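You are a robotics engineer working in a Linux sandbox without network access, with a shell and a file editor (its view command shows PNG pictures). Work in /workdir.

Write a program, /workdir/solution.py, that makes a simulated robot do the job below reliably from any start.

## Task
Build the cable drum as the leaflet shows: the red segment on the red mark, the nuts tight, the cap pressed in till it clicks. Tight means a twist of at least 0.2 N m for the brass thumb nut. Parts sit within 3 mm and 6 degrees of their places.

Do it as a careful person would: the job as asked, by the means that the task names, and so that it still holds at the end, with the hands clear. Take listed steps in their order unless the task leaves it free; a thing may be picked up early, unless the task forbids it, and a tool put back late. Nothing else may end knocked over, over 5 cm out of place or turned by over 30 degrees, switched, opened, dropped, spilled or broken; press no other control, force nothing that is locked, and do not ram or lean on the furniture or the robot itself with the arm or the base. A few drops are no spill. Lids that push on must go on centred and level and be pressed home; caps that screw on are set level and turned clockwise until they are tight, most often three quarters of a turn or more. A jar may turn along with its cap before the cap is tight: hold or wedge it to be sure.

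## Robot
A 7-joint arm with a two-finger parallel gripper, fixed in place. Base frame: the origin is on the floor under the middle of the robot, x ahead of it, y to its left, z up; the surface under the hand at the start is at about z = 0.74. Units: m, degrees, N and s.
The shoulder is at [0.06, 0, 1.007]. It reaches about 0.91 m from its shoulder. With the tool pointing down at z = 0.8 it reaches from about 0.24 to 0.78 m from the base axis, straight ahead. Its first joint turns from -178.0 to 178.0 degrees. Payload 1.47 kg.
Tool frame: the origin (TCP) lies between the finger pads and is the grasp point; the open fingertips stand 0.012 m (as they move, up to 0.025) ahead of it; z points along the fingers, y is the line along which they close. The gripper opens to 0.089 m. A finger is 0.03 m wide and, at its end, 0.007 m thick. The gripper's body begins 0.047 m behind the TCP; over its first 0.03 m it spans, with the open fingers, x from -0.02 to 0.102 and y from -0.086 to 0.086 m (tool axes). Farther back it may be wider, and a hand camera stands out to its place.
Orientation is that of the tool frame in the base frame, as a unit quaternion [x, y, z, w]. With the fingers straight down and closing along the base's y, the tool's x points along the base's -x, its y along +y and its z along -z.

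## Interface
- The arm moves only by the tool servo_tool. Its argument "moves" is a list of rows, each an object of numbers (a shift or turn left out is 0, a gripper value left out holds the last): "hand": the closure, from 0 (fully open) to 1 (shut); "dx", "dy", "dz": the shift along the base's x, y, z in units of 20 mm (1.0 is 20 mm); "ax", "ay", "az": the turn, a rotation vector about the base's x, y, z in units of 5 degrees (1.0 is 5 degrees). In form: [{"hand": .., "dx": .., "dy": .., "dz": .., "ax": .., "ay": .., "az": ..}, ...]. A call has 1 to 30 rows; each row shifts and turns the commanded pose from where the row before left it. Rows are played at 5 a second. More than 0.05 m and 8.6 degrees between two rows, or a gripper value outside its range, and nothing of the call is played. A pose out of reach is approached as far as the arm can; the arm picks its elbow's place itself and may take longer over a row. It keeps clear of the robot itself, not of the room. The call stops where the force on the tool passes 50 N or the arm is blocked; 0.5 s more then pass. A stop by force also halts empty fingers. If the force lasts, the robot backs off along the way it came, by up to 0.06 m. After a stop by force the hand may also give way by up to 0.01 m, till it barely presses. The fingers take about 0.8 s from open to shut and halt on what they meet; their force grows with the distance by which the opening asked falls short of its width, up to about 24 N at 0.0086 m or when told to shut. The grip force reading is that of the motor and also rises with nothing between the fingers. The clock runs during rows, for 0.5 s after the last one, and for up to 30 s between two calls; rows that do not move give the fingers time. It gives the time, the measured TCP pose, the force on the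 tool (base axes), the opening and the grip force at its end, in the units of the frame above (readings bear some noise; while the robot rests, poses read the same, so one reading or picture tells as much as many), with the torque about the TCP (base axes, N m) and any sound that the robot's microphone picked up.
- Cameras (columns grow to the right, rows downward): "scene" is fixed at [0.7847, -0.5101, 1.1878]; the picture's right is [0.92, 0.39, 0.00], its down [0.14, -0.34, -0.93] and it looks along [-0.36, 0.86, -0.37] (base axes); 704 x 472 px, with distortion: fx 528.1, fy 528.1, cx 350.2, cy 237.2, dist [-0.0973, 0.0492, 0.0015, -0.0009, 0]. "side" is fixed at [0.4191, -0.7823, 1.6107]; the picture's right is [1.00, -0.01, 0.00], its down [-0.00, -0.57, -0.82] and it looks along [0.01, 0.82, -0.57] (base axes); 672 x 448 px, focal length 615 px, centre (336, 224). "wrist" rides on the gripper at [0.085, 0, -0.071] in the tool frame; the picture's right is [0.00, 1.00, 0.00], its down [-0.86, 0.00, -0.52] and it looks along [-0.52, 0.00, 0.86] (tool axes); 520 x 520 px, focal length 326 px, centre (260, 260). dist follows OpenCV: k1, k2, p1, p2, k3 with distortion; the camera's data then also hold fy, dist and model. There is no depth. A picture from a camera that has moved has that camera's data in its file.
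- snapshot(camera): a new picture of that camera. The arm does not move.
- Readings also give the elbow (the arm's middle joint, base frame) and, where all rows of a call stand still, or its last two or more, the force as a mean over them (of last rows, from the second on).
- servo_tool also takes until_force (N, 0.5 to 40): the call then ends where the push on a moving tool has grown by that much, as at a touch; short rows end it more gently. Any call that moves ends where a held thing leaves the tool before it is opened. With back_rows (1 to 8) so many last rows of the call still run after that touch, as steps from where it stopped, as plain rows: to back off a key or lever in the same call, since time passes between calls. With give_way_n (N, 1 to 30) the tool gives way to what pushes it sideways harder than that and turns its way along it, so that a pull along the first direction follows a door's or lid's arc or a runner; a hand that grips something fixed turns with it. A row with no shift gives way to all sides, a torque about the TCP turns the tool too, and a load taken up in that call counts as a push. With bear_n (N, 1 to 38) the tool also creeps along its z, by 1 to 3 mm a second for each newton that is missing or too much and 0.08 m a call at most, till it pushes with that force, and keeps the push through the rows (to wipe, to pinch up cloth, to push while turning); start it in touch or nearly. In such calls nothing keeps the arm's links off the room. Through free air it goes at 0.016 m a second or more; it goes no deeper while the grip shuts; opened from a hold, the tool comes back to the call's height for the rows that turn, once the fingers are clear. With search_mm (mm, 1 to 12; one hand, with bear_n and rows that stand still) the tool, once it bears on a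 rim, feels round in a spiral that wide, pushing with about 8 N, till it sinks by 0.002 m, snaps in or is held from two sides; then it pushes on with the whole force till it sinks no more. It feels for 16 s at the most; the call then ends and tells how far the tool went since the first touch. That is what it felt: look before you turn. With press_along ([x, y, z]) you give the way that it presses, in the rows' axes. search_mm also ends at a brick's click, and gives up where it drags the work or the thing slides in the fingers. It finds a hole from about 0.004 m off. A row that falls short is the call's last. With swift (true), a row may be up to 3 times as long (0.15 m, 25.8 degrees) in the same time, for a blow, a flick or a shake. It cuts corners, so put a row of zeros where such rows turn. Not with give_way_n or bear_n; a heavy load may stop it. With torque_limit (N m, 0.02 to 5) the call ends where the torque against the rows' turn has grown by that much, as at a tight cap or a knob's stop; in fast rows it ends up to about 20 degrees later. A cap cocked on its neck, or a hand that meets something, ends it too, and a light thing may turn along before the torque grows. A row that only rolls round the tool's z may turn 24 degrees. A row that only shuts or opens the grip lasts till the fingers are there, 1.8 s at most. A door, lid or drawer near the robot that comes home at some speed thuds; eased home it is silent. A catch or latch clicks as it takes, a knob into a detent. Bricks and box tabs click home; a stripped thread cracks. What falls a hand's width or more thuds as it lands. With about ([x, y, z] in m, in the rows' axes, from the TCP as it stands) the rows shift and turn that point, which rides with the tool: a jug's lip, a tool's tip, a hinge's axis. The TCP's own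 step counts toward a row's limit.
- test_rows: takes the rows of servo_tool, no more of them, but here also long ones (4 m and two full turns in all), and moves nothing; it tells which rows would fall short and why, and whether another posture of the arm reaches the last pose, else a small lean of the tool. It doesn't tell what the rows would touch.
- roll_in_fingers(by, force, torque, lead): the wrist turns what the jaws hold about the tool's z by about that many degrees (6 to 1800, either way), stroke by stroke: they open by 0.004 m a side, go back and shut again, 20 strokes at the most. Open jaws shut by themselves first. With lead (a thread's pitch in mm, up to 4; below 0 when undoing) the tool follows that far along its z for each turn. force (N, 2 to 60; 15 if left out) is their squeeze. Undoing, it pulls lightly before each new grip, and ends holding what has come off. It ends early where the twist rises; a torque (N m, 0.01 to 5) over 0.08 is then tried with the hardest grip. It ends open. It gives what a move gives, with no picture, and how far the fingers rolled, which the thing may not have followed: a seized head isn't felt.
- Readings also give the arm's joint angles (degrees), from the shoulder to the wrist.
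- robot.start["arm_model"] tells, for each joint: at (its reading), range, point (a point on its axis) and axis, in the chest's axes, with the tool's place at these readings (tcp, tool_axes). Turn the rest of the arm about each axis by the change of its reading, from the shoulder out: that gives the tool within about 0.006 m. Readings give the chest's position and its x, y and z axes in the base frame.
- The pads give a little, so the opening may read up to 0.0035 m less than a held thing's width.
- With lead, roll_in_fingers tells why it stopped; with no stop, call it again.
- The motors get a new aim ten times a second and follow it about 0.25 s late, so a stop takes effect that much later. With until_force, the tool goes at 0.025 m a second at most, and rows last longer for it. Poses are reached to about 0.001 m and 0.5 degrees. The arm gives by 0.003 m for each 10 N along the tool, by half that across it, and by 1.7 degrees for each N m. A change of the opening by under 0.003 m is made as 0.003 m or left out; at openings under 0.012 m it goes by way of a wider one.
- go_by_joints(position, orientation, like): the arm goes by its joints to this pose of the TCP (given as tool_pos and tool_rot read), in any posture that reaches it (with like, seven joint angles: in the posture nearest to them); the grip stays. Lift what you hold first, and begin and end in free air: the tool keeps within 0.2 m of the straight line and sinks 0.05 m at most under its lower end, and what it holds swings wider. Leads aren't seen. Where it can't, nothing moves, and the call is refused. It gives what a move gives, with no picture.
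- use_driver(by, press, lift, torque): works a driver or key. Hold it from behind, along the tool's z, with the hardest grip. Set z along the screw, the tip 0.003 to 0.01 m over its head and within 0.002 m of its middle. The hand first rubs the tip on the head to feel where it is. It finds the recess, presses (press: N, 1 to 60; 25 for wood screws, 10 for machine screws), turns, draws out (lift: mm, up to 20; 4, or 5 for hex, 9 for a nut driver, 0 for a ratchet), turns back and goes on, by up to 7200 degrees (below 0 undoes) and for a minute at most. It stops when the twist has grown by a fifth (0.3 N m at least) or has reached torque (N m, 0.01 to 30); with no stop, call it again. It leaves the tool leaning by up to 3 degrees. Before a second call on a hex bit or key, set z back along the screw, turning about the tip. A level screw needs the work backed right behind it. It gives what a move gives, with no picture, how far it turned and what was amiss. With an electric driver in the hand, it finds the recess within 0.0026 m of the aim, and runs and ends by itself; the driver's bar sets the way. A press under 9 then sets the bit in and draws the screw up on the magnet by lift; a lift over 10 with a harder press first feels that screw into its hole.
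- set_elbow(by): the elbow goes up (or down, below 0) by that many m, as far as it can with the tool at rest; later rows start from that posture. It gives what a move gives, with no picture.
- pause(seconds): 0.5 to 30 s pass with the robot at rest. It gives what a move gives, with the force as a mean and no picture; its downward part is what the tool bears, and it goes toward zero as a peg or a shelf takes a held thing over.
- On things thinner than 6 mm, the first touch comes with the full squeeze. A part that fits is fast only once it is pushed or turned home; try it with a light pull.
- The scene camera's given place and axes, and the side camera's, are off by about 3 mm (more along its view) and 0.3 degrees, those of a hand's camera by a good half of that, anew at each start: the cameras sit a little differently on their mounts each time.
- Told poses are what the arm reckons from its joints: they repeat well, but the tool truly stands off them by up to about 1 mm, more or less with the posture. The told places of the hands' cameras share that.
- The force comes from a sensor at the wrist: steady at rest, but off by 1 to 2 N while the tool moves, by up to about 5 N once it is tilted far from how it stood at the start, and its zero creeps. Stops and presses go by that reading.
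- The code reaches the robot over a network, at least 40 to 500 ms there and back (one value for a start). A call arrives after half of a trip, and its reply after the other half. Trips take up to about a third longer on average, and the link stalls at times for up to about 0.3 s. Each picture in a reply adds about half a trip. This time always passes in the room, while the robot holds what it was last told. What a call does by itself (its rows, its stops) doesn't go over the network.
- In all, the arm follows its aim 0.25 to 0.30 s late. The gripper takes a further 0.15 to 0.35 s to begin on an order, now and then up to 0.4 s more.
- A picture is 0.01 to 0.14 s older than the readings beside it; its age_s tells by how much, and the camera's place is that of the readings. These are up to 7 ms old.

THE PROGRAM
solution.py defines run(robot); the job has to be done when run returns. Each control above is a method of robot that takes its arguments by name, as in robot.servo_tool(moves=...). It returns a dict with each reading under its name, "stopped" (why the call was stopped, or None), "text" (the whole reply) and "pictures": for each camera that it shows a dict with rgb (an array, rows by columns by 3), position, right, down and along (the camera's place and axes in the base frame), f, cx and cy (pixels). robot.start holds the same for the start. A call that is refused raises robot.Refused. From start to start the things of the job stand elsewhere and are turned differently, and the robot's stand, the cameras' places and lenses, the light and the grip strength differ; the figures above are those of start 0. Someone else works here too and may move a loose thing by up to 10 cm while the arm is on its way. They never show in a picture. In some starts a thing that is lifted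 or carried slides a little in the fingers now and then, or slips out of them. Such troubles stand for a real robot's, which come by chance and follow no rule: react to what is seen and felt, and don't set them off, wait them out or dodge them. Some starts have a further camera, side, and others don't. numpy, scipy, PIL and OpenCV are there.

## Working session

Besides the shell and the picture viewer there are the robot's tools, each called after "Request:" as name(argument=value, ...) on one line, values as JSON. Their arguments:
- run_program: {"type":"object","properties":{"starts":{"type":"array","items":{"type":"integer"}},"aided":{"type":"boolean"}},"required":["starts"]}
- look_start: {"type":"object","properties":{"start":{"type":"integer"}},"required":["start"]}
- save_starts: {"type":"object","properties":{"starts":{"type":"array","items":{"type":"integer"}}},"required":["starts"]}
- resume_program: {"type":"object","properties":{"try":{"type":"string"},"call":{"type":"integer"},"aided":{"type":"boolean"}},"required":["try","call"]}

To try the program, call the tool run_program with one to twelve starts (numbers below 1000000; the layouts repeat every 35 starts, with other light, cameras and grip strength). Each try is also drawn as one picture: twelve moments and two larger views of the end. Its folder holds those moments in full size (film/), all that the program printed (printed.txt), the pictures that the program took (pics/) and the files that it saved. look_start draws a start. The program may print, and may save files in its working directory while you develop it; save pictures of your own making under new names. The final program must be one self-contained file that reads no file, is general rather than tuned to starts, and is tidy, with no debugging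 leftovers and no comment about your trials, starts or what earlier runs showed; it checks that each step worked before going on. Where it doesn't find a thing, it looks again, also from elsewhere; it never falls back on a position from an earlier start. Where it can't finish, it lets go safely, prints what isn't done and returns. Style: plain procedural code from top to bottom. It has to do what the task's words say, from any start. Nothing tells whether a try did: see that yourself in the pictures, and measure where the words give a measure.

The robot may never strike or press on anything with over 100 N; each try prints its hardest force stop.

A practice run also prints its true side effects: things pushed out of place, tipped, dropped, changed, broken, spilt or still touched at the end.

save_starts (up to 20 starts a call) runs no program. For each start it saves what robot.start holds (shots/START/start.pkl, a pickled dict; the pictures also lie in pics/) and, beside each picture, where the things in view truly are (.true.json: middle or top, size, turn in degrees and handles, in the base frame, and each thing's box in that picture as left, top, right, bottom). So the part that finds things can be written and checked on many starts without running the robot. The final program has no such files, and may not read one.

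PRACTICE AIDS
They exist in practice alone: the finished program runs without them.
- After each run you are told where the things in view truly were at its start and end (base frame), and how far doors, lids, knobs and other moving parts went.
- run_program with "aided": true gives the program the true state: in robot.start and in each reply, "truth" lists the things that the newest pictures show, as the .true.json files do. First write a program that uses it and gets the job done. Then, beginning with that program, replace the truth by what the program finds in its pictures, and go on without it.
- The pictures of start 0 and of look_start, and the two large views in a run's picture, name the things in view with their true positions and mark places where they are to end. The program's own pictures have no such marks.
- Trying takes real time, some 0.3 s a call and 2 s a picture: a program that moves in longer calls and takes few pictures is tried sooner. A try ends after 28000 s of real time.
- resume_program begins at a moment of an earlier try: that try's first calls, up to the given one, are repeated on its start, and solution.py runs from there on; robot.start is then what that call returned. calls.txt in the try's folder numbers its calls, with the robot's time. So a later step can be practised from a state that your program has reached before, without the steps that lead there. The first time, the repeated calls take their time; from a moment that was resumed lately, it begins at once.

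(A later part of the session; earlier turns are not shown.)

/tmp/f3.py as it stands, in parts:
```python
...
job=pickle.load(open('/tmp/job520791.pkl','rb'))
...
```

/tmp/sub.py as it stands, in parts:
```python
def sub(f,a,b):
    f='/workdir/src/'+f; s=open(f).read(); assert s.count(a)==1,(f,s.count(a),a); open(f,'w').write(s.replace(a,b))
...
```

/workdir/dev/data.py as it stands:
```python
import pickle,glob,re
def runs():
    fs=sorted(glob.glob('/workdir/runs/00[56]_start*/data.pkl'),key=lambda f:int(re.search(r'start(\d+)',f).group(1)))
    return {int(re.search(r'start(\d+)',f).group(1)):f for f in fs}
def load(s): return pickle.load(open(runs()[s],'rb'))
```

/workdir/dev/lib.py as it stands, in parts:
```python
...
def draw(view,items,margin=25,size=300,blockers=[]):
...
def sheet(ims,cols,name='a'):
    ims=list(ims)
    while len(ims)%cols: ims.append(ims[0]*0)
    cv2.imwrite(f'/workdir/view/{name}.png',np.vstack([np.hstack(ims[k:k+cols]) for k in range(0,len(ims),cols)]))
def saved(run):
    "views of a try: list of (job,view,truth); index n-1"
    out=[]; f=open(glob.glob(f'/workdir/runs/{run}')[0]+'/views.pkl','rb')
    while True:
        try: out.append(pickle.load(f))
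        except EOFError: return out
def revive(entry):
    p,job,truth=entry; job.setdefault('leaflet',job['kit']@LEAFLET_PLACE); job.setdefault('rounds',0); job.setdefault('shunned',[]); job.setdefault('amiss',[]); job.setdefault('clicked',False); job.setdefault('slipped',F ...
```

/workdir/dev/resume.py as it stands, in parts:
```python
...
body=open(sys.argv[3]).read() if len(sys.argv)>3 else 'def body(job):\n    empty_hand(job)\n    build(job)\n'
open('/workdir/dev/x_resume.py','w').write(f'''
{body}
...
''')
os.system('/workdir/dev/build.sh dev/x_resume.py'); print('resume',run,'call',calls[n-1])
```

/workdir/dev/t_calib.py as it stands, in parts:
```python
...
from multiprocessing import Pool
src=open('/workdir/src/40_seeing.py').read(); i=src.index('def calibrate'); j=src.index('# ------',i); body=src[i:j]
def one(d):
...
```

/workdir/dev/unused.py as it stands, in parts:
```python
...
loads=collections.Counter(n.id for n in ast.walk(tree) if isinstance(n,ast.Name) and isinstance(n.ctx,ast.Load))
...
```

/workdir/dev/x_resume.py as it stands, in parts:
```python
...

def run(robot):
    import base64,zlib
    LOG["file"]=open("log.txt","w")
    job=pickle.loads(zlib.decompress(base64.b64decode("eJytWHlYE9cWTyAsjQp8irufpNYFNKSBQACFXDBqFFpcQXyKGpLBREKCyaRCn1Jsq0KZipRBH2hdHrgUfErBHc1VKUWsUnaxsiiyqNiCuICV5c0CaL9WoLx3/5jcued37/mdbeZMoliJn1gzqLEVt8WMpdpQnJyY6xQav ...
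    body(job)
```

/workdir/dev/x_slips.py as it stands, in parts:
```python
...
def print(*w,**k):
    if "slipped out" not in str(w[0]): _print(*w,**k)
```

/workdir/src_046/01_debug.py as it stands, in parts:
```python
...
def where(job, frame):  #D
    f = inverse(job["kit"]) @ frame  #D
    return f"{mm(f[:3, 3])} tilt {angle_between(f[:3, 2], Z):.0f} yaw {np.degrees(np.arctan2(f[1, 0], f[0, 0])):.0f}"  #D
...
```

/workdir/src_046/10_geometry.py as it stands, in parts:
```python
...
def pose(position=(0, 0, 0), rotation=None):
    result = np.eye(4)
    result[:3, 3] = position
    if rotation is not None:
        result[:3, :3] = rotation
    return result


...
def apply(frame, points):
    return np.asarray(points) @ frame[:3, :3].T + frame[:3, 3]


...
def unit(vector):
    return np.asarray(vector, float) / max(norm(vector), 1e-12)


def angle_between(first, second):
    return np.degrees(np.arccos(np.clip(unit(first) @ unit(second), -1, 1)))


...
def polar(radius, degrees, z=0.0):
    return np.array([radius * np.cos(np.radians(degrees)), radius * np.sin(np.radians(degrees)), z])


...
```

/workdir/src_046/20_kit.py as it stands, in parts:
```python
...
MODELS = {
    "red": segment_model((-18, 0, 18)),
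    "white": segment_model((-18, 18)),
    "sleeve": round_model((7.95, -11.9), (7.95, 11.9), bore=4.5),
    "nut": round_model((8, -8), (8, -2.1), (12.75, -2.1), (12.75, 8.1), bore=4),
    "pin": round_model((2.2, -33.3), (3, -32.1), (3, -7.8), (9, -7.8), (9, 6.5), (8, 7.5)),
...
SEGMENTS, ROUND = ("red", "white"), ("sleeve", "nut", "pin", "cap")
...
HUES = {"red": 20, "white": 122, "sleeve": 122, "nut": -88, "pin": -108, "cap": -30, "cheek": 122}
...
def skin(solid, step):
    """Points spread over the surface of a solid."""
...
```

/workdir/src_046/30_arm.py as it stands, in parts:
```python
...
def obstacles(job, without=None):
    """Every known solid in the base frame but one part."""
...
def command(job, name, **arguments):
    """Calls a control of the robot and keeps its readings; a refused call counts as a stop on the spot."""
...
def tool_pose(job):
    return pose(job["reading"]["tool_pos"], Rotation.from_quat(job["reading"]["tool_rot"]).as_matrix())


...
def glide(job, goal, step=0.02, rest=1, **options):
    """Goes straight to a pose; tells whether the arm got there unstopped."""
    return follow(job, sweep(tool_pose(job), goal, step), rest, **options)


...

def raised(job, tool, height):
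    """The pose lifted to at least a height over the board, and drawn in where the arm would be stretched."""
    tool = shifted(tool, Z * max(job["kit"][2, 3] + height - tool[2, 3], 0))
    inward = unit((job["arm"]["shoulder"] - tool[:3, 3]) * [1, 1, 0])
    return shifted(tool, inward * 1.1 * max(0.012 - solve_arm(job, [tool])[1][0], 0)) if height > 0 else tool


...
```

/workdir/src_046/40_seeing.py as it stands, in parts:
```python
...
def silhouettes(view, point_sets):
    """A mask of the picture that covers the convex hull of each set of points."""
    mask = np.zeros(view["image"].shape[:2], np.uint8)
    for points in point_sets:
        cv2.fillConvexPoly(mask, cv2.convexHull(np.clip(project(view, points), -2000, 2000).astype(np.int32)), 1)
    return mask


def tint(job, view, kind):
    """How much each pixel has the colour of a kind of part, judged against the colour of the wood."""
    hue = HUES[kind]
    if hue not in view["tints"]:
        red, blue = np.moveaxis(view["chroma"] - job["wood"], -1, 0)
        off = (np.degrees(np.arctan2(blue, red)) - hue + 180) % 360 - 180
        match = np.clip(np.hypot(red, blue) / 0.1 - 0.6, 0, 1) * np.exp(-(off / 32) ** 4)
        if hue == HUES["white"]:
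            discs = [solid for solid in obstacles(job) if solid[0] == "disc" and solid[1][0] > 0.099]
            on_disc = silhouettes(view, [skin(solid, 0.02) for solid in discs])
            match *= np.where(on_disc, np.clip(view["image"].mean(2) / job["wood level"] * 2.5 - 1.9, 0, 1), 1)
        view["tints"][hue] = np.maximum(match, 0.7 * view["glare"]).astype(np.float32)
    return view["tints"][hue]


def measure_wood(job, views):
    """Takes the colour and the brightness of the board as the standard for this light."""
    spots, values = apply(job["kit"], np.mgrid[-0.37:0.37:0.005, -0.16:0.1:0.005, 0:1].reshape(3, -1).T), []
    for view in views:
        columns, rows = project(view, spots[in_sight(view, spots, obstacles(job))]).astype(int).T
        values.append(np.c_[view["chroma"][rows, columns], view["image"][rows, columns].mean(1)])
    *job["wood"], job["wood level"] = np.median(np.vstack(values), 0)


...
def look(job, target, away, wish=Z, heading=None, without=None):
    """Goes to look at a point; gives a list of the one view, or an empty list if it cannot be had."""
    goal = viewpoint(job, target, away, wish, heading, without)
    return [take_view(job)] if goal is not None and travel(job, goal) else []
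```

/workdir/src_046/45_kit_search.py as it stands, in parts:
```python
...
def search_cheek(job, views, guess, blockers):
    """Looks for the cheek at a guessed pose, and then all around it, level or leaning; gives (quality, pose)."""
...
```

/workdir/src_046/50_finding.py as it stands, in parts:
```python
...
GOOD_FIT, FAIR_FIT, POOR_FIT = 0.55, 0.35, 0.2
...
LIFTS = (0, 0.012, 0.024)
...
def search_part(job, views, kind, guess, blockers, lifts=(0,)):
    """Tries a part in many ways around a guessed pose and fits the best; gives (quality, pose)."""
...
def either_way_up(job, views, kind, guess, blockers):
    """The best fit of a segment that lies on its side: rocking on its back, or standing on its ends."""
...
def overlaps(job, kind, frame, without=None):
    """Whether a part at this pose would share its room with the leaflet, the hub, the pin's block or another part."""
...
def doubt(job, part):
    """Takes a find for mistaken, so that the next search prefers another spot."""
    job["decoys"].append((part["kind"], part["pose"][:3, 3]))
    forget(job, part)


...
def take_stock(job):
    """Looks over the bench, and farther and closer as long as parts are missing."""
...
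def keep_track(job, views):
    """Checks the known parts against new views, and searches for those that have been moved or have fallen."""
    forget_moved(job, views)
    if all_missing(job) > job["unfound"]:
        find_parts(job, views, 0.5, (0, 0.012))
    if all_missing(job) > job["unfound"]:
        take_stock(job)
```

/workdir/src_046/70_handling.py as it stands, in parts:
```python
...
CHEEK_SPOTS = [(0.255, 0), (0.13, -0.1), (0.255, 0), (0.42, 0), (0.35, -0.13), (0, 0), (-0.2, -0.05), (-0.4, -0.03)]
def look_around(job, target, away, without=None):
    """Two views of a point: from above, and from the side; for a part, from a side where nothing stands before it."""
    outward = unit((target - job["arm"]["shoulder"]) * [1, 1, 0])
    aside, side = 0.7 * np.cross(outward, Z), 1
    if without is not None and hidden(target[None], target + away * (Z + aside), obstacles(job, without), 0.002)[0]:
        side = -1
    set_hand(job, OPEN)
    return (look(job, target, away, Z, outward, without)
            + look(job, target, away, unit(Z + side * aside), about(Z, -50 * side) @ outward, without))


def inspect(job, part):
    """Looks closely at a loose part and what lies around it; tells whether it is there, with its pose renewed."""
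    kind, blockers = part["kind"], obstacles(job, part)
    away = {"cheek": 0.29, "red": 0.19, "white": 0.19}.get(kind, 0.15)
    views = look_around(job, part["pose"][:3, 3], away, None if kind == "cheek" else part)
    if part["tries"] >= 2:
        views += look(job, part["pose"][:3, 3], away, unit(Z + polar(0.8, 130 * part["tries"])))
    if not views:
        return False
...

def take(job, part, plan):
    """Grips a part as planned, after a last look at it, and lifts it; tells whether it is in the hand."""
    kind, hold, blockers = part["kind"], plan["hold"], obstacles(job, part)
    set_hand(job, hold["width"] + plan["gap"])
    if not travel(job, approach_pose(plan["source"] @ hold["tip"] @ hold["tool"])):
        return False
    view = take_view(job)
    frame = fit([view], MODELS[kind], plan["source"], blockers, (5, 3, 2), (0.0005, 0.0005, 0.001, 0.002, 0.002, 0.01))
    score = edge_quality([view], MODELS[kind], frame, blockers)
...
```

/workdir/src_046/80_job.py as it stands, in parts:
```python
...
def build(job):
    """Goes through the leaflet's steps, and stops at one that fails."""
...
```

```bash
cd /workdir && cat dev/sub.py && cat > /tmp/e1.py <<'E'
exec(open('/workdir/dev/sub.py').read())
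s=open('/workdir/src/70_handling.py').read()
a=s.index('def inspect(job, part):'); b=s.index('def take(job, part, plan):')
new='''def recognise(job, part, views):
    """Fits a loose part around where it was seen last; gives the fit's quality, its pose, and whether it can be believed."""
    kind, blockers = part["kind"], obstacles(job, part)
    if not views:
        return 0, part["pose"], False
    if kind == "cheek":
        score, frame = search_cheek(job, views, part["pose"], blockers)
        return score, frame, score > GOOD_FIT
    score, frame = search_part(job, views, kind, part["pose"], blockers, LIFTS)
    if kind in ROUND and norm((frame - part["pose"])[:2, 3]) > 0.006:
        score, frame = search_part(job, views, kind, frame, blockers, LIFTS)
    for guess in [frame @ pose(X * along) for along in (0, -0.024, 0.024) if kind in SEGMENTS]:
        if score < GOOD_FIT and norm((guess - part["pose"])[:2, 3]) > 0.006:
            other = search_part(job, views, kind, guess, blockers, LIFTS)
            score, frame = other if other[0] > score else (score, frame)
    least = FAIR_FIT if norm((frame - part["pose"])[:2, 3]) < 0.015 else GOOD_FIT
    return score, frame, score > least and not overlaps(job, kind, frame, part)


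def inspect(job, part):
    """Looks closely at a loose part, from two more sides if in doubt; tells whether it is there, with its pose renewed."""
    kind, spot = part["kind"], part["pose"][:3, 3]
    away = {"cheek": 0.29, "red": 0.19, "white": 0.19}.get(kind, 0.15)
    views = look_around(job, spot, away, None if kind == "cheek" else part)
    if part["tries"] >= 2:
        views += look(job, spot, away, unit(Z + polar(0.8, 130 * part["tries"])))
    score, frame, there = recognise(job, part, views)
    if not there and score > POOR_FIT and kind != "cheek":
        log(" in doubt", kind, [v["n"] for v in views], round(score, 2), where(job, frame), off(kind, frame))  #D
        for side in (-0.8, 0.8):
            views += look(job, spot, away, unit(Z + side * outward_at(job, spot)), None, part)
        score, frame, there = recognise(job, part, views)
    if there and kind in SEGMENTS and abs(frame[2, 2]) < 0.5:
        for side in (-1, 1):
            views += look(job, frame[:3, 3], away, unit(Z + side * frame[:3, 2]), None, part)
        frame = either_way_up(job, views, kind, frame, obstacles(job, part))
    log(" inspect", kind, [v["n"] for v in views], round(score, 2), where(job, frame), "moved", mm(frame[:3, 3] - part["pose"][:3, 3]), off(kind, frame))  #D
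    if there:
        part["pose"], part["sure"] = frame, score > GOOD_FIT
    elif kind == "cheek":
        part["pose"] = job["kit"] @ pose((*CHEEK_SPOTS[int(part["tries"]) % len(CHEEK_SPOTS)], 0.013))
    else:
        doubt(job, part)
    keep_track(job, views)
    return there and any(other is part for other in job["parts"])


'''
s=s[:a]+new+s[b:]
s=s.replace('''    outward = unit((target - job["arm"]["shoulder"]) * [1, 1, 0])
    aside, side''','''    outward = outward_at(job, target)
    aside, side''')
open('/workdir/src/70_handling.py','w').write(s)
s=open('/workdir/src/30_arm.py').read()
s=s.replace('''def raised(job, tool, height):''','''def outward_at(job, point):
    """The level direction from the arm's shoulder to a point."""
    return unit((point - job["arm"]["shoulder"]) * [1, 1, 0])


def raised(job, tool, height):''')
s=s.replace('''    inward = unit((job["arm"]["shoulder"] - tool[:3, 3]) * [1, 1, 0])
''','''    inward = -outward_at(job, tool[:3, 3])
''')
open('/workdir/src/30_arm.py','w').write(s)
s=open('/workdir/src/40_seeing.py').read()
old='''        if hue == HUES["white"]:
            discs = [solid for solid in obstacles(job) if solid[0] == "disc" and solid[1][0] > 0.099]
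            on_disc = silhouettes(view, [skin(solid, 0.02) for solid in discs])
            match *= np.where(on_disc, np.clip(view["image"].mean(2) / job["wood level"] * 2.5 - 1.9, 0, 1), 1)
'''
new='''        level = view["image"].mean(2) / job["wood level"]
        if hue == HUES["white"]:
            discs = [solid for solid in obstacles(job) if solid[0] == "disc" and solid[1][0] > 0.099]
            on_disc = silhouettes(view, [skin(solid, 0.02) for solid in discs])
            match *= np.where(on_disc, np.clip(level * 2.5 - 1.9, 0, 1), 1)
        if kind == "nut":
            # Glints have lost the brass's colour; they count where strongly coloured brass lies close by.
            brass = cv2.blur(match * (blue < -0.3), (3, 3))
            match = np.maximum(match, cv2.dilate(brass, np.ones((15, 15))) * np.clip(level * 5 - 5.75, 0, 1))
'''
assert old in s
s=s.replace(old,new)
open('/workdir/src/40_seeing.py','w').write(s)
E
python3 /tmp/e1.py && python3 /tmp/f3.py | head -9
```

```text
def sub(f,a,b):
    f='/workdir/src/'+f+('' if f.endswith('.py') else '.py'); s=open(f).read(); assert s.count(a)==1,(f,s.count(a),a); open(f,'w').write(s.replace(a,b))
def between(f,a,b,new):
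    f='/workdir/src/'+f+('' if f.endswith('.py') else '.py'); s=open(f).read(); i=s.index(a); j=s.index(b,i) if b else len(s); open(f,'w').write(s[:i]+new+s[j:])
true [-294.8 -21.4 12.8] tilt 90 yaw 15 [0.433] 0.7158082007355879 0.47450588572461727
0
    [-294.8 -23.5 10.6] tilt 25 yaw 90 [0.366]
    [-296.7 -25.3 11.3] tilt 52 yaw 105 [0.359]
    [-291.9 -22.5 10.6] tilt 25 yaw -45 [0.353]
    [-297.6 -24.4 11.3] tilt 52 yaw 85 [0.352]
    [-297.6 -24.4 14.7] tilt 110 yaw 99 [0.342]
    [-294.8 -23.5 10.6] tilt 25 yaw 45 [0.359]
 best 0.43540842831134796 [-294.7 -21.3 12.8] tilt 90 yaw 15 0.7193244874754224
```

View /workdir/view/a.png

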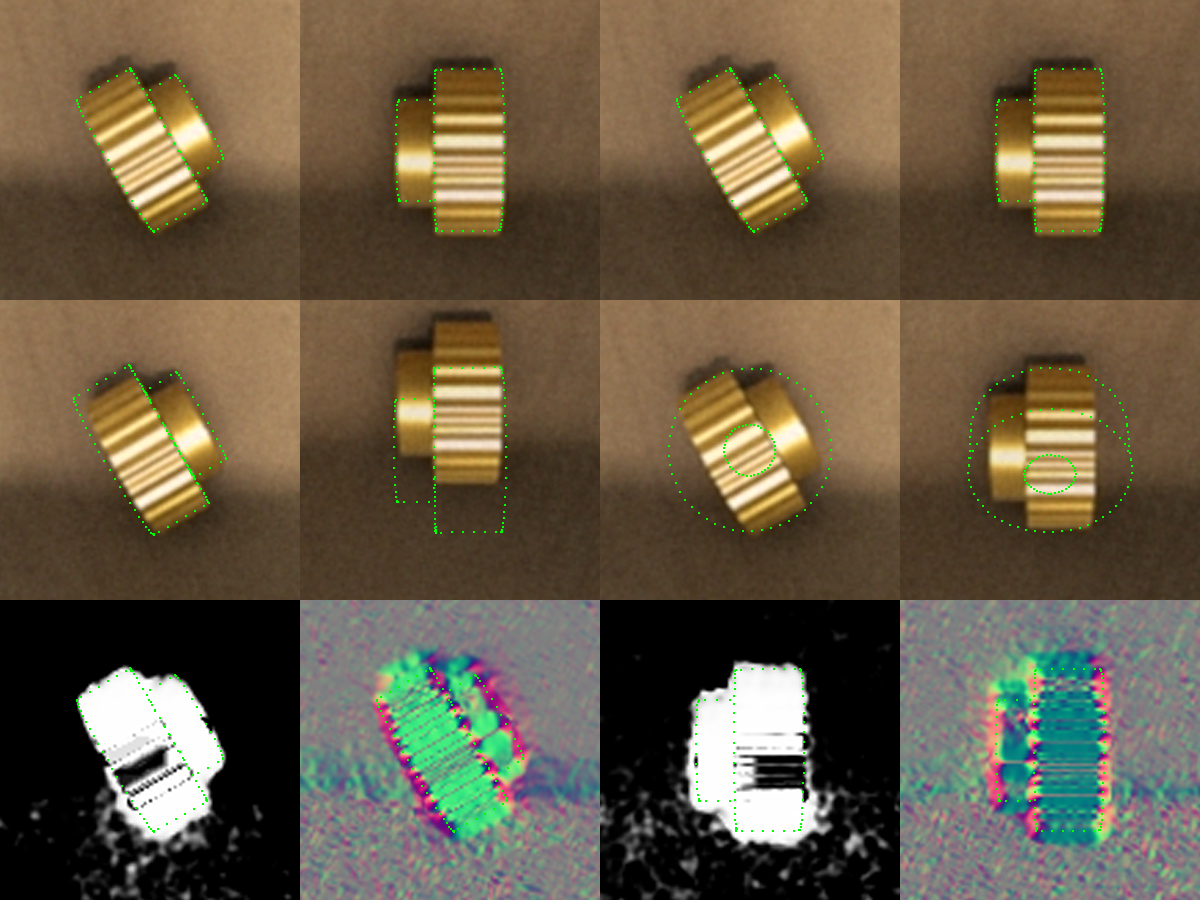

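```bash
cd /workdir && cat > dev/t_inspect.py <<'E'
exec(open('/workdir/dev/lib.py').read())
import re
kind=sys.argv[2]
if sys.argv[1]=='make':
    out=[]
    for f in sorted(glob.glob('runs/0[234]*/log.txt')):
        run=f.split('/')[1]; E=None
        for l in open(f):
            m=re.match(r'\d+\s+inspect '+kind+r' \[([\d, ]+)\] ([\d.-]+) \[(.*?)\] tilt (\d+) yaw',l)
            if not m or not os.path.exists(f'runs/{run}/views.pkl'): continue
            E=E or saved(run); ns=[int(x) for x in m[1].split(',')]
            if max(ns)>len(E) or 'wood level' not in E[ns[0]-1][1]: continue
            out.append((run,ns,float(m[2]),np.array(m[3].split(),float),int(m[4]),'TRUTH' in l,[E[n-1] for n in ns]))
    pickle.dump(out,open(f'/tmp/insp_{kind}.pkl','wb')); print(len(out))
else:
    res=[]
    for run,ns,s0,p0,t0,bad,E in pickle.load(open(f'/tmp/insp_{kind}.pkl','rb')):
        V=[revive(e)[1] for e in E]; job=E[-1][1]
        aim=apply(V[0]['camera'],unit((0,-0.1,1))*0.15)
        part=min([p for p in job['parts'] if p['kind']==kind and not p['built']],key=lambda p:norm(p['pose'][:3,3]-aim))
        s,f=search_part(job,V,kind,part['pose'],obstacles(job,part),LIFTS)
        if norm((f-part['pose'])[:2,3])>0.006: s,f=search_part(job,V,kind,f,obstacles(job,part),LIFTS)
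        res.append((run,ns,s0,t0,bad,s,f,off(kind,f),V[0]['truth'] is not None))
    pickle.dump(res,open(f'/tmp/insp_{kind}_{sys.argv[3]}.pkl','wb'))
E
python3 dev/t_inspect.py make nut
rm -rf src_b; cp -r src src_b; sed -i 's|match = np.clip(np.hypot(red, blue) / 0.1 - 0.6, 0, 1)|match = np.clip(np.hypot(red, blue) / (0.2 if kind == "nut" else 0.1) - 0.6, 0, 1)|' src_b/40_seeing.py
export OMP_NUM_THREADS=1
(SRC=src_046 python3 dev/t_inspect.py test nut old; ) & (SRC=src python3 dev/t_inspect.py test nut a) ; wait
```

```text
294
Still running in the background as job /tmp/bash_jobs.1000/03c3319b181e (pid 9150).
```

```bash
cd /workdir && cat > /tmp/cmp.py <<'E'
exec(open('/workdir/dev/lib.py').read())
A,B=(pickle.load(open(f'/tmp/insp_nut_{x}.pkl','rb')) for x in sys.argv[1:3])
for name,sel in (('edge',lambda a:60<a[3]<120),('flat',lambda a:not 60<a[3]<120)):
    for R in (A,B): 
        s=np.array([r[5] for r,a in zip(R,A) if sel(a) and a[5]>0.38]); print(name,len(s),np.sort(s)[:8],np.median(s))
for a,b in zip(A,B):
    d=norm((a[6]-b[6])[:3,3])*1e3; ang=angle_between(a[6][:3,2],b[6][:3,2])
    if d>1 or ang>4 or a[5]<0.42 or b[5]<a[5]-0.06: print(a[0],a[1],a[2],a[4],f'{a[5]:.2f} -> {b[5]:.2f} d {d:.1f} {ang:.0f}',a[7],'|',b[7])
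E
cat /tmp/bash_jobs.1000/03c3319b181e/std*; python3 /tmp/cmp.py old a; cat dev/t_drops.py | head -60
```

```text
294
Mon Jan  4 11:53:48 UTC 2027
edge 45 [0.399 0.435 0.444 0.453 0.455 0.455 0.474 0.485] 0.5465606451034546
edge 45 [0.48  0.48  0.492 0.503 0.515 0.521 0.521 0.529] 0.5853001475334167
flat 238 [0.473 0.476 0.497 0.5   0.514 0.522 0.523 0.525] 0.6586177653074264
flat 238 [0.541 0.545 0.554 0.556 0.557 0.557 0.565 0.569] 0.6727341562509537
023_start92 [72, 73] 0.24 True 0.24 -> 0.27 d 0.0 0 TRUTH [86.2 -31.2 0.6] tilt 0 vs 0 | TRUTH [86.2 -31.2 0.6] tilt 0 vs 0
028_start131 [85, 86] 0.4 False 0.40 -> 0.50 d 0.0 0  | 
033_start301 [124, 125] 0.2 True 0.20 -> 0.20 d 0.0 0 TRUTH [5.0 43.7 -1.4] tilt 0 vs 180 | TRUTH [5.0 43.7 -1.4] tilt 0 vs 180
039_start351 [77, 78] 0.34 True 0.34 -> 0.36 d 0.0 0 TRUTH [65.1 30.3 -0.3] tilt 0 vs 0 | TRUTH [65.1 30.3 -0.3] tilt 0 vs 0
042_start444 [96, 97] 0.2 True 0.20 -> 0.20 d 0.0 0 TRUTH [42.3 -14.4 -8.9] tilt 60 vs 92 | TRUTH [42.3 -14.4 -8.9] tilt 60 vs 92
042_start444 [100, 101, 102] 0.37 True 0.37 -> 0.37 d 0.0 0 TRUTH [1.9 0.0 4.0] tilt 60 vs 0 | TRUTH [1.9 0.0 4.0] tilt 60 vs 0
042_start444 [147, 148] 0.21 True 0.21 -> 0.21 d 0.0 0 TRUTH [-213.0 52.3 71.0] tilt 0 vs 90 | TRUTH [-213.0 52.3 71.0] tilt 0 vs 90
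042_start444 [160, 161] 0.25 True 0.25 -> 0.25 d 0.0 0 TRUTH [472.3 -242.5 71.0] tilt 0 vs 90 | TRUTH [472.3 -242.5 71.0] tilt 0 vs 90
042_start444 [184, 185] 0.12 True 0.12 -> 0.12 d 0.0 0 TRUTH [-115.8 156.8 50.7] tilt 0 vs 86 | TRUTH [-115.8 156.8 50.7] tilt 0 vs 86
042_start444 [210, 211] 0.24 True 0.24 -> 0.24 d 0.0 0 TRUTH [39.9 -11.5 -8.0] tilt 108 vs 90 | TRUTH [39.9 -11.5 -8.0] tilt 108 vs 90
042_start444 [234, 235] 0.12 True 0.12 -> 0.12 d 0.0 0 TRUTH [-162.0 123.6 50.7] tilt 0 vs 65 | TRUTH [-162.0 123.6 50.7] tilt 0 vs 65
042_start444 [258, 259] 0.16 True 0.16 -> 0.16 d 0.0 0 TRUTH [-156.4 164.9 50.8] tilt 0 vs 56 | TRUTH [-156.4 164.9 50.8] tilt 0 vs 56
# t_drops.py make RUNS.. | test [kinds]: the two views after each drop; is the part found from them?
exec(open('/workdir/dev/lib.py').read())
import re
from multiprocessing import Pool
def make(pats):
    out=[]
    for d in sorted(sum((glob.glob(f'/workdir/runs/{p}*') for p in pats),[])):
        if not os.path.exists(d+'/views.pkl'): continue
        run=os.path.basename(d); S=saved(run); n=0; kind='sleeve'
        for l in open(d+'/log.txt'):
            m=re.search(r'(last look|  grip) (\d+) ',l)
            if m: n=int(m[2])
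            if ' STEP' in l: kind=l.split()[2]
            if 'DROPPED' in l and kind!='cheek' and n+2<=len(S) and S[n][2]: out.append((run,kind,n+1,S[n:n+2]))
    pickle.dump(out,open('/workdir/dev/drops.pkl','wb')); print(len(out))
def work(case):
    run,kind,n,entries=case; V=[]
    for e in entries: job,v=revive(e); V.append(v)
    LOG['truth']=V[0]['truth']+V[1]['truth']; out=[]
    for s,k,f in candidates(job,V,kind,(0,0.012)):
        mid,t=true_thing(kind,f); W=views_of(V,f[:3,3]+Z*.012,obstacles(job)) or V
        out.append((t is not None and norm(mid-t['centre'])<0.008,s,exactness(W,MODELS[kind],f,obstacles(job)),where(job,f)))
    return run,kind,n,out
if __name__=='__main__':
    if sys.argv[1]=='make': make(sys.argv[2:]); sys.exit()
    C=[c for c in pickle.load(open('/workdir/dev/drops.pkl','rb')) if c[1] in sys.argv[2:] or not sys.argv[2:]]
    R=Pool(2).map(work,C); ok=0
    for run,kind,n,out in R:
        T=max([o for o in out if o[0]],default=None); F=max([o for o in out if not o[0]],default=None)
        good=T and T[1]>.5 and (not F or F[1]<T[1]); ok+=bool(good)
        if not good or os.environ.get('ALL'): print(run[:3],run[9:],kind,n,'true',T and f'{T[1]:.2f} {T[2]:.2f}','false',F and f'{F[1]:.2f} {F[2]:.2f} {F[3]}')
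    print(ok,'of',len(R))
```

```bash
cd /workdir && export OMP_NUM_THREADS=1; (SRC=src_b python3 dev/t_inspect.py test nut b) & (for s in src_046 src src_b; do echo $s; SRC=$s python3 dev/t_drops.py test nut; done); wait; python3 /tmp/cmp.py a b
```

```text
src_046
033 301 nut 106 true 0.39 0.68 false 0.27 0.33 [225.4 -0.2 20.5] tilt 72 yaw -114
033 301 nut 122 true 0.49 0.76 false 0.43 0.39 [3.4 -64.1 90.8] tilt 118 yaw -117
039 357 nut 110 true 0.49 0.74 false 0.44 0.68 [-450.4 -205.2 -0.3] tilt 90 yaw 24
041 402 nut 102 true None false 0.45 0.75 [-62.8 -88.1 20.0] tilt 8 yaw 45
24 of 28
src
033 301 nut 106 true 0.49 0.68 false 0.27 0.33 [225.4 -0.2 20.5] tilt 72 yaw -114
041 402 nut 102 true None false 0.53 0.75 [-62.8 -88.1 20.0] tilt 8 yaw 45
26 of 28
src_b
033 301 nut 106 true 0.49 0.68 false 0.32 0.40 [241.2 -33.0 19.3] tilt 114 yaw -24
27 of 28
Still running in the background as job /tmp/bash_jobs.1000/0cda96b5b139 (pid 9218).
```

```bash
cd /workdir && python3 /tmp/cmp.py a b
```

```text
edge 45 [0.48  0.48  0.492 0.503 0.515 0.521 0.521 0.529] 0.5853001475334167
edge 45 [0.511 0.538 0.557 0.56  0.56  0.563 0.57  0.576] 0.6265673339366913
flat 238 [0.541 0.545 0.554 0.556 0.557 0.557 0.565 0.569] 0.6727341562509537
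flat 238 [0.576 0.587 0.606 0.611 0.615 0.617 0.62  0.628] 0.7388961762189865
023_start92 [72, 73] 0.24 True 0.27 -> 0.30 d 0.0 0 TRUTH [86.2 -31.2 0.6] tilt 0 vs 0 | TRUTH [86.2 -31.2 0.6] tilt 0 vs 0
033_start301 [124, 125] 0.2 True 0.20 -> 0.20 d 0.0 0 TRUTH [5.0 43.7 -1.4] tilt 0 vs 180 | TRUTH [5.0 43.7 -1.4] tilt 0 vs 180
039_start351 [77, 78] 0.34 True 0.36 -> 0.39 d 0.0 0 TRUTH [65.1 30.3 -0.3] tilt 0 vs 0 | TRUTH [65.1 30.3 -0.3] tilt 0 vs 0
042_start444 [96, 97] 0.2 True 0.20 -> 0.20 d 0.0 0 TRUTH [42.3 -14.4 -8.9] tilt 60 vs 92 | TRUTH [42.3 -14.4 -8.9] tilt 60 vs 92
042_start444 [100, 101, 102] 0.37 True 0.37 -> 0.39 d 0.0 0 TRUTH [1.9 0.0 4.0] tilt 60 vs 0 | TRUTH [1.9 0.0 4.0] tilt 60 vs 0
042_start444 [147, 148] 0.21 True 0.21 -> 0.21 d 0.0 0 TRUTH [-213.0 52.3 71.0] tilt 0 vs 90 | TRUTH [-213.0 52.3 71.0] tilt 0 vs 90
042_start444 [160, 161] 0.25 True 0.25 -> 0.19 d 21.7 5 TRUTH [472.3 -242.5 71.0] tilt 0 vs 90 | TRUTH [493.9 -244.5 71.0] tilt 0 vs 90
042_start444 [184, 185] 0.12 True 0.12 -> 0.16 d 8.0 19 TRUTH [-115.8 156.8 50.7] tilt 0 vs 86 | TRUTH [-112.7 149.5 50.2] tilt 0 vs 87
042_start444 [208, 209] 0.57 True 0.57 -> 0.56 d 7.4 61 TRUTH [-0.9 -0.5 -4.3] tilt 60 vs 61 | TRUTH [1.7 -0.9 2.6] tilt 60 vs 0
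042_start444 [210, 211] 0.24 True 0.24 -> 0.24 d 0.0 0 TRUTH [39.9 -11.5 -8.0] tilt 108 vs 90 | TRUTH [39.9 -11.5 -8.0] tilt 108 vs 90
042_start444 [234, 235] 0.12 True 0.12 -> 0.12 d 2.0 2 TRUTH [-162.0 123.6 50.7] tilt 0 vs 65 | TRUTH [-163.2 125.0 49.9] tilt 0 vs 66
042_start444 [258, 259] 0.16 True 0.16 -> 0.12 d 3.7 13 TRUTH [-156.4 164.9 50.8] tilt 0 vs 56 | TRUTH [-159.6 164.5 52.6] tilt 0 vs 55
```

```bash
cd /workdir && cat > /tmp/f4.py <<'E'
exec(open('/workdir/dev/lib.py').read())
C=pickle.load(open('/tmp/insp_nut.pkl','rb')); B=pickle.load(open('/tmp/insp_nut_b.pkl','rb')); ims=[]
for c,b in zip(C,B):
    if (c[0],c[1][0]) in (('039_start351',77),('042_start444',208),('023_start92',72)):
        V=[revive(e)[1] for e in c[-1]]; job=c[-1][-1][1]
        for v in V[:2]:
            ims.append(draw(v,[(MODELS['nut'],b[6])],45)); ims.append(draw(dict(v,image=np.dstack([tint(job,v,'nut')*255]*3)),[(MODELS['nut'],b[6])],45))
sheet(ims,4)
E
SRC=src_b python3 /tmp/f4.py
```

```text
(no output)
```

View /workdir/view/a.png

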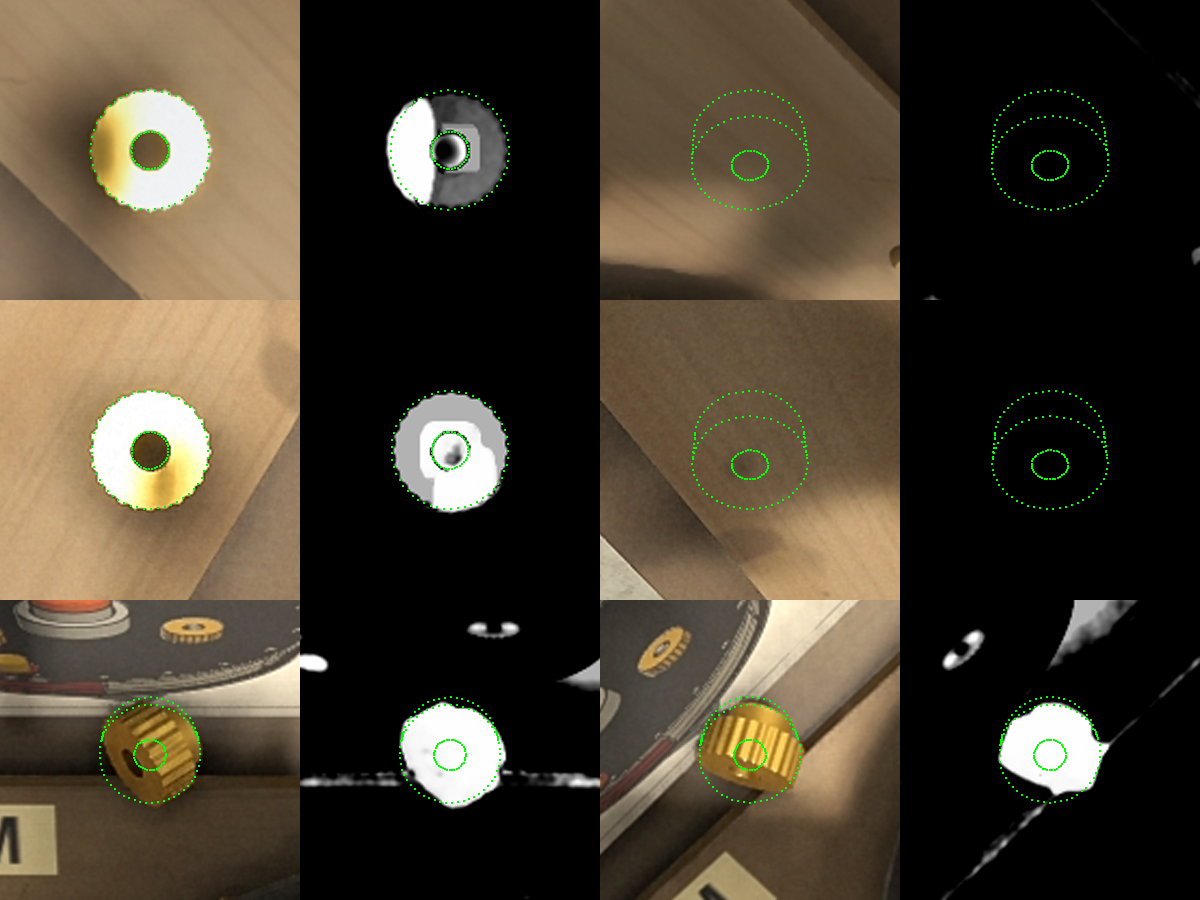

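```bash
cd /workdir && export OMP_NUM_THREADS=1; cp src_b/40_seeing.py src/40_seeing.py; sed -i 's|(0.2 if kind == "nut" else 0.1)|(0.2 if kind in ("nut", "pin") else 0.1)|' src_b/40_seeing.py; python3 dev/t_inspect.py make pin; sed -i "s|insp_nut_{x}|insp_{os.environ.get(\"K\",\"nut\")}_{x}|" /tmp/cmp.py; (SRC=src_b python3 dev/t_inspect.py test pin b) & (SRC=src python3 dev/t_inspect.py test pin a); wait; for s in src src_b; do echo $s; SRC=$s python3 dev/t_drops.py test pin; done;  K=pin python3 /tmp/cmp.py a b | cut -c1-170
```

```text
116
src
032 169 pin 33 true None false 0.61 0.45 [0.3 -83.3 71.1] tilt 180 yaw 45
041 385 pin 134 true None false 0.50 0.47 [-20.6 28.6 105.2] tilt 36 yaw 41
041 397 pin 174 true 0.50 0.51 false 0.35 0.34 [58.4 -12.1 106.8] tilt 33 yaw -51
12 of 15
src_b
032 169 pin 33 true None false 0.59 0.45 [0.3 -83.3 71.1] tilt 180 yaw 45
041 385 pin 134 true None false 0.51 0.47 [-20.5 27.8 106.5] tilt 36 yaw 47
13 of 15
edge 32 [0.468 0.475 0.483 0.485 0.487 0.497 0.511 0.513] 0.5339360907673836
edge 32 [0.483 0.484 0.507 0.514 0.516 0.518 0.521 0.531] 0.5638797581195831
flat 63 [0.54  0.566 0.571 0.573 0.59  0.601 0.619 0.622] 0.7145473659038544
flat 63 [0.553 0.572 0.578 0.588 0.597 0.605 0.627 0.634] 0.7360419034957886
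028_start133 [99, 100] 0.31 True 0.11 -> 0.11 d 0.0 0 TRUTH [-16.3 47.9 -38.2] tilt 91 vs 180 | TRUTH [-16.3 47.9 -38.2] tilt 91 vs 180
033_start319 [201, 202] 0.51 False 0.51 -> 0.58 d 1.4 1  | 
033_start319 [222, 223] 0.53 False 0.53 -> 0.52 d 0.3 4  | 
041_start385 [138, 139] 0.18 True 0.18 -> 0.18 d 0.0 0 TRUTH [302.6 -355.2 -840.0] tilt 91 vs 180 | TRUTH [302.6 -355.2 -840.0] tilt 91 vs 180
041_start385 [164, 165] 0.21 True 0.21 -> 0.21 d 11.3 90 TRUTH [305.0 -356.2 -827.6] tilt 91 vs 180 | TRUTH [305.0 -351.5 -816.2] tilt 91 vs 90
041_start385 [190, 191] 0.2 True 0.20 -> 0.21 d 0.0 0 TRUTH [275.2 -265.8 -851.3] tilt 91 vs 6 | TRUTH [275.2 -265.8 -851.3] tilt 91 vs 6
041_start385 [216, 217] 0.21 True 0.21 -> 0.19 d 4.6 93 TRUTH [283.2 -262.5 -816.2] tilt 91 vs 90 | TRUTH [271.7 -265.5 -829.4] tilt 91 vs 160
041_start385 [242, 243] 0.22 True 0.22 -> 0.23 d 0.0 0 TRUTH [292.7 -361.9 -816.2] tilt 91 vs 90 | TRUTH [292.7 -361.9 -816.2] tilt 91 vs 90
041_start385 [270] 0.12 True 0.12 -> 0.12 d 0.0 0 TRUTH [225.1 -26.0 -753.0] tilt 91 vs 90 | TRUTH [225.1 -26.0 -753.0] tilt 91 vs 90
041_start385 [295, 296] 0.21 True 0.21 -> 0.20 d 1.7 2 TRUTH [305.8 -352.5 -816.2] tilt 91 vs 90 | TRUTH [305.2 -351.5 -816.2] tilt 91 vs 90
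041_start385 [321, 322] 0.2 True 0.20 -> 0.20 d 0.3 0 TRUTH [304.0 -356.1 -827.5] tilt 91 vs 180 | TRUTH [303.8 -355.9 -827.5] tilt 91 vs 180
041_start385 [336, 337] 0.24 True 0.24 -> 0.24 d 0.0 0 TRUTH [364.3 -288.0 -828.9] tilt 91 vs 153 | TRUTH [364.3 -288.0 -828.9] tilt 91 vs 153
041_start385 [384, 385] 0.17 True 0.17 -> 0.17 d 0.0 0 TRUTH [235.1 -25.2 -753.0] tilt 91 vs 90 | TRUTH [235.1 -25.2 -753.0] tilt 91 vs 90
041_start397 [193, 194] 0.45 True 0.07 -> 0.19 d 61.1 8 TRUTH [22.0 5.4 -51.3] tilt 180 vs 62 | TRUTH [10.6 4.9 8.1] tilt 180 vs 64
041_start397 [219, 220] 0.21 True 0.21 -> 0.21 d 0.0 0 TRUTH [-29.6 -62.0 -65.0] tilt 180 vs 160 | TRUTH [-29.6 -62.0 -65.0] tilt 180 vs 160
041_start397 [275, 276] 0.25 True 0.25 -> 0.21 d 20.0 106 TRUTH [4.3 -150.3 -60.0] tilt 180 vs 25 | TRUTH [-5.6 -158.8 -52.3] tilt 180 vs 90
041_start397 [305, 306] 0.23 True 0.23 -> 0.23 d 0.0 0 TRUTH [75.3 -93.9 -79.8] tilt 180 vs 38 | TRUTH [75.3 -93.9 -79.8] tilt 180 vs 38
041_start397 [309, 310] 0.26 True 0.26 -> 0.17 d 51.8 173 TRUTH [-36.0 -49.1 -87.8] tilt 180 vs 16 | TRUTH [-25.4 -57.6 -65.2] tilt 180 vs 159
041_start397 [335, 336] 0.2 True 0.20 -> 0.16 d 5.0 127 TRUTH [6.2 -157.8 -54.5] tilt 180 vs 51 | TRUTH [0.8 -151.0 -75.7] tilt 180 vs 175
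041_start397 [361, 362] 0.16 True 0.16 -> 0.16 d 0.0 0 TRUTH [-74.1 177.5 11.7] tilt 180 vs 90 | TRUTH [-74.1 177.5 11.7] tilt 180 vs 90
041_start397 [387, 388] 0.21 True 0.21 -> 0.21 d 0.0 0 TRUTH [-8.2 -152.3 -52.2] tilt 180 vs 90 | TRUTH [-8.2 -152.3 -52.2] tilt 180 vs 90
041_start397 [402, 403] 0.23 True 0.23 -> 0.24 d 0.2 1 TRUTH [73.3 -90.4 -54.0] tilt 180 vs 51 | TRUTH [73.4 -90.4 -54.4] tilt 180 vs 52
041_start397 [450, 451] 0.12 True 0.12 -> 0.12 d 0.0 0 TRUTH [-147.5 82.5 3.7] tilt 180 vs 90 | TRUTH [-147.5 82.5 3.7] tilt 180 vs 90
```

```bash
cd /workdir && cp src_b/40_seeing.py src/40_seeing.py && cat > /tmp/e2.py <<'E'
exec(open('/workdir/dev/sub.py').read())
sub('40_seeing','''        match = np.clip(np.hypot(red, blue) / (0.2 if kind in ("nut", "pin") else 0.1) - 0.6, 0, 1) * np.exp(-(off / 32) ** 4)
''','''        vividness = np.hypot(red, blue) / (0.2 if kind in ("nut", "pin") else 0.1)
        match = np.clip(vividness - 0.6, 0, 1) * np.exp(-(off / 32) ** 4)
''')
E
python3 /tmp/e2.py; sed -n '/^def tint/,/^def measure_wood/p' src/40_seeing.py; cat dev/build.sh dev/final.sh
cat > /tmp/mk.py <<'E'
exec(open('/workdir/dev/lib.py').read())
import base64,zlib
state=pickle.load(open('/tmp/job520791.pkl','rb')); state['reading']=None
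blob=base64.b64encode(zlib.compress(pickle.dumps(state))).decode()
s=open('/workdir/src_046/40_seeing.py').read(); old=s[s.index('def tint'):s.index('def measure_wood')] if sys.argv[1]=='old' else ''
open('/workdir/dev/x_resume.py','w').write(f'''
{old}
def run(robot):
    import base64,zlib
    LOG["file"]=open("log.txt","w")
    job=pickle.loads(zlib.decompress(base64.b64decode("{blob}"))); job["robot"]=robot; job["reading"]=robot.start
    command(job,"pause",seconds=0.5)
    take_stock(job); build(job); glide(job, raised(job, tool_pose(job), 0.2)); print(job["amiss"])
''')
os.system('/workdir/dev/build.sh dev/x_resume.py')
E
python3 /tmp/mk.py old
```

```text
def tint(job, view, kind):
    """How much each pixel has the colour of a kind of part, judged against the colour of the wood."""
    hue = HUES[kind]
    if hue not in view["tints"]:
        red, blue = np.moveaxis(view["chroma"] - job["wood"], -1, 0)
        off = (np.degrees(np.arctan2(blue, red)) - hue + 180) % 360 - 180
        vividness = np.hypot(red, blue) / (0.2 if kind in ("nut", "pin") else 0.1)
        match = np.clip(vividness - 0.6, 0, 1) * np.exp(-(off / 32) ** 4)
        level = view["image"].mean(2) / job["wood level"]
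        if hue == HUES["white"]:
            discs = [solid for solid in obstacles(job) if solid[0] == "disc" and solid[1][0] > 0.099]
            on_disc = silhouettes(view, [skin(solid, 0.02) for solid in discs])
            match *= np.where(on_disc, np.clip(level * 2.5 - 1.9, 0, 1), 1)
        if kind == "nut":
            # Glints have lost the brass's colour; they count where strongly coloured brass lies close by.
            brass = cv2.blur(match * (blue < -0.3), (3, 3))
            match = np.maximum(match, cv2.dilate(brass, np.ones((15, 15))) * np.clip(level * 5 - 5.75, 0, 1))
        view["tints"][hue] = np.maximum(match, 0.7 * view["glare"]).astype(np.float32)
    return view["tints"][hue]


def measure_wood(job, views):
#!/bin/bash
# build.sh [extra.py]: concatenates src/*.py (and an experiment whose run() overrides) into solution.py
cd /workdir; cat src/*.py $@ > solution.py; python3 -m py_compile solution.py
#!/bin/bash
# final.sh: builds solution.py without the debugging lines
cd /workdir; cat $(ls src/*.py | grep -v 01_debug) | grep -v '#D$' > solution.py; python3 -m py_compile solution.py
python3 dev/unused.py solution.py
```

Request:
resume_program(try="046_start520791", call=419, aided=true)

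```text
start 520791: the program ran to its end; ended at 1289 s after 188 calls; force stops 0; side effects: none; picture: runs/047_start520791/film.png
truly, at the start (base frame, m): red rim segment middle [0.39, 0.326, 0.765], turned -43.0 degrees; white rim segment middle [0.33, 0.426, 0.765], turned -142.0 degrees; white rim segment middle [0.447, 0.383, 0.765], turned -47.0 degrees; white rim segment middle [0.361, 0.559, 0.761], turned 100.0 degrees; white rim segment middle [0.333, 0.27, 0.765], turned -44.0 degrees; white rim segment middle [0.208, 0.394, 0.765], turned -88.0 degrees; top drum cheek middle [0.723, 0.03, 0.771], turned -45.0 degrees; spacer sleeve middle [0.374, 0.183, 0.766], turned -45.0 degrees; spacer sleeve middle [0.411, 0.146, 0.766], turned -45.0 degrees; spacer sleeve middle [0.585, -0.019, 0.766], turned -64.0 degrees; anchor pin middle [0.682, -0.125, 0.776], turned -45.0 degrees; brass thumb nut middle [0.455, 0.12, 0.761], turned -135.0 degrees; brass thumb nut middle [0.475, 0.026, 0.752], turned -44.0 degrees; brass thumb nut middle [0.567, -0.064, 0.751], turned -54.0 degrees; shaft cap middle [0.643, -0.096, 0.763], turned -142.0 degrees; drum hub middle [0.542, 0.21, 0.798], turned -45.0 degrees
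truly, at the end (base frame, m): red rim segment middle [0.487, 0.154, 0.799], turned -45.0 degrees; white rim segment middle [0.523, 0.285, 0.799], turned -165.0 degrees; white rim segment middle [0.598, 0.265, 0.799], turned 135.0 degrees; white rim segment middle [0.467, 0.231, 0.799], turned -105.0 degrees; white rim segment middle [0.618, 0.189, 0.799], turned 75.0 degrees; white rim segment middle [0.563, 0.134, 0.799], turned 15.0 degrees; top drum cheek middle [0.543, 0.21, 0.822], turned -45.0 degrees; spacer sleeve middle [0.491, 0.196, 0.8], turned -45.0 degrees; spacer sleeve middle [0.557, 0.261, 0.8], turned -136.0 degrees; spacer sleeve middle [0.58, 0.172, 0.8], turned 87.0 degrees; anchor pin middle [0.484, 0.151, 0.811], turned -15.0 degrees; brass thumb nut middle [0.49, 0.196, 0.824], turned -144.0 degrees; brass thumb nut middle [0.557, 0.262, 0.824], turned 75.0 degrees; brass thumb nut middle [0.581, 0.172, 0.824], turned -26.0 degrees; shaft cap middle [0.543, 0.21, 0.844], turned -140.0 degrees; drum hub middle [0.543, 0.21, 0.798], turned -45.0 degrees
The brass thumb nut slipped out of the fingers and is searched for.
The nut is tight at 0.33 N m.
[]
```

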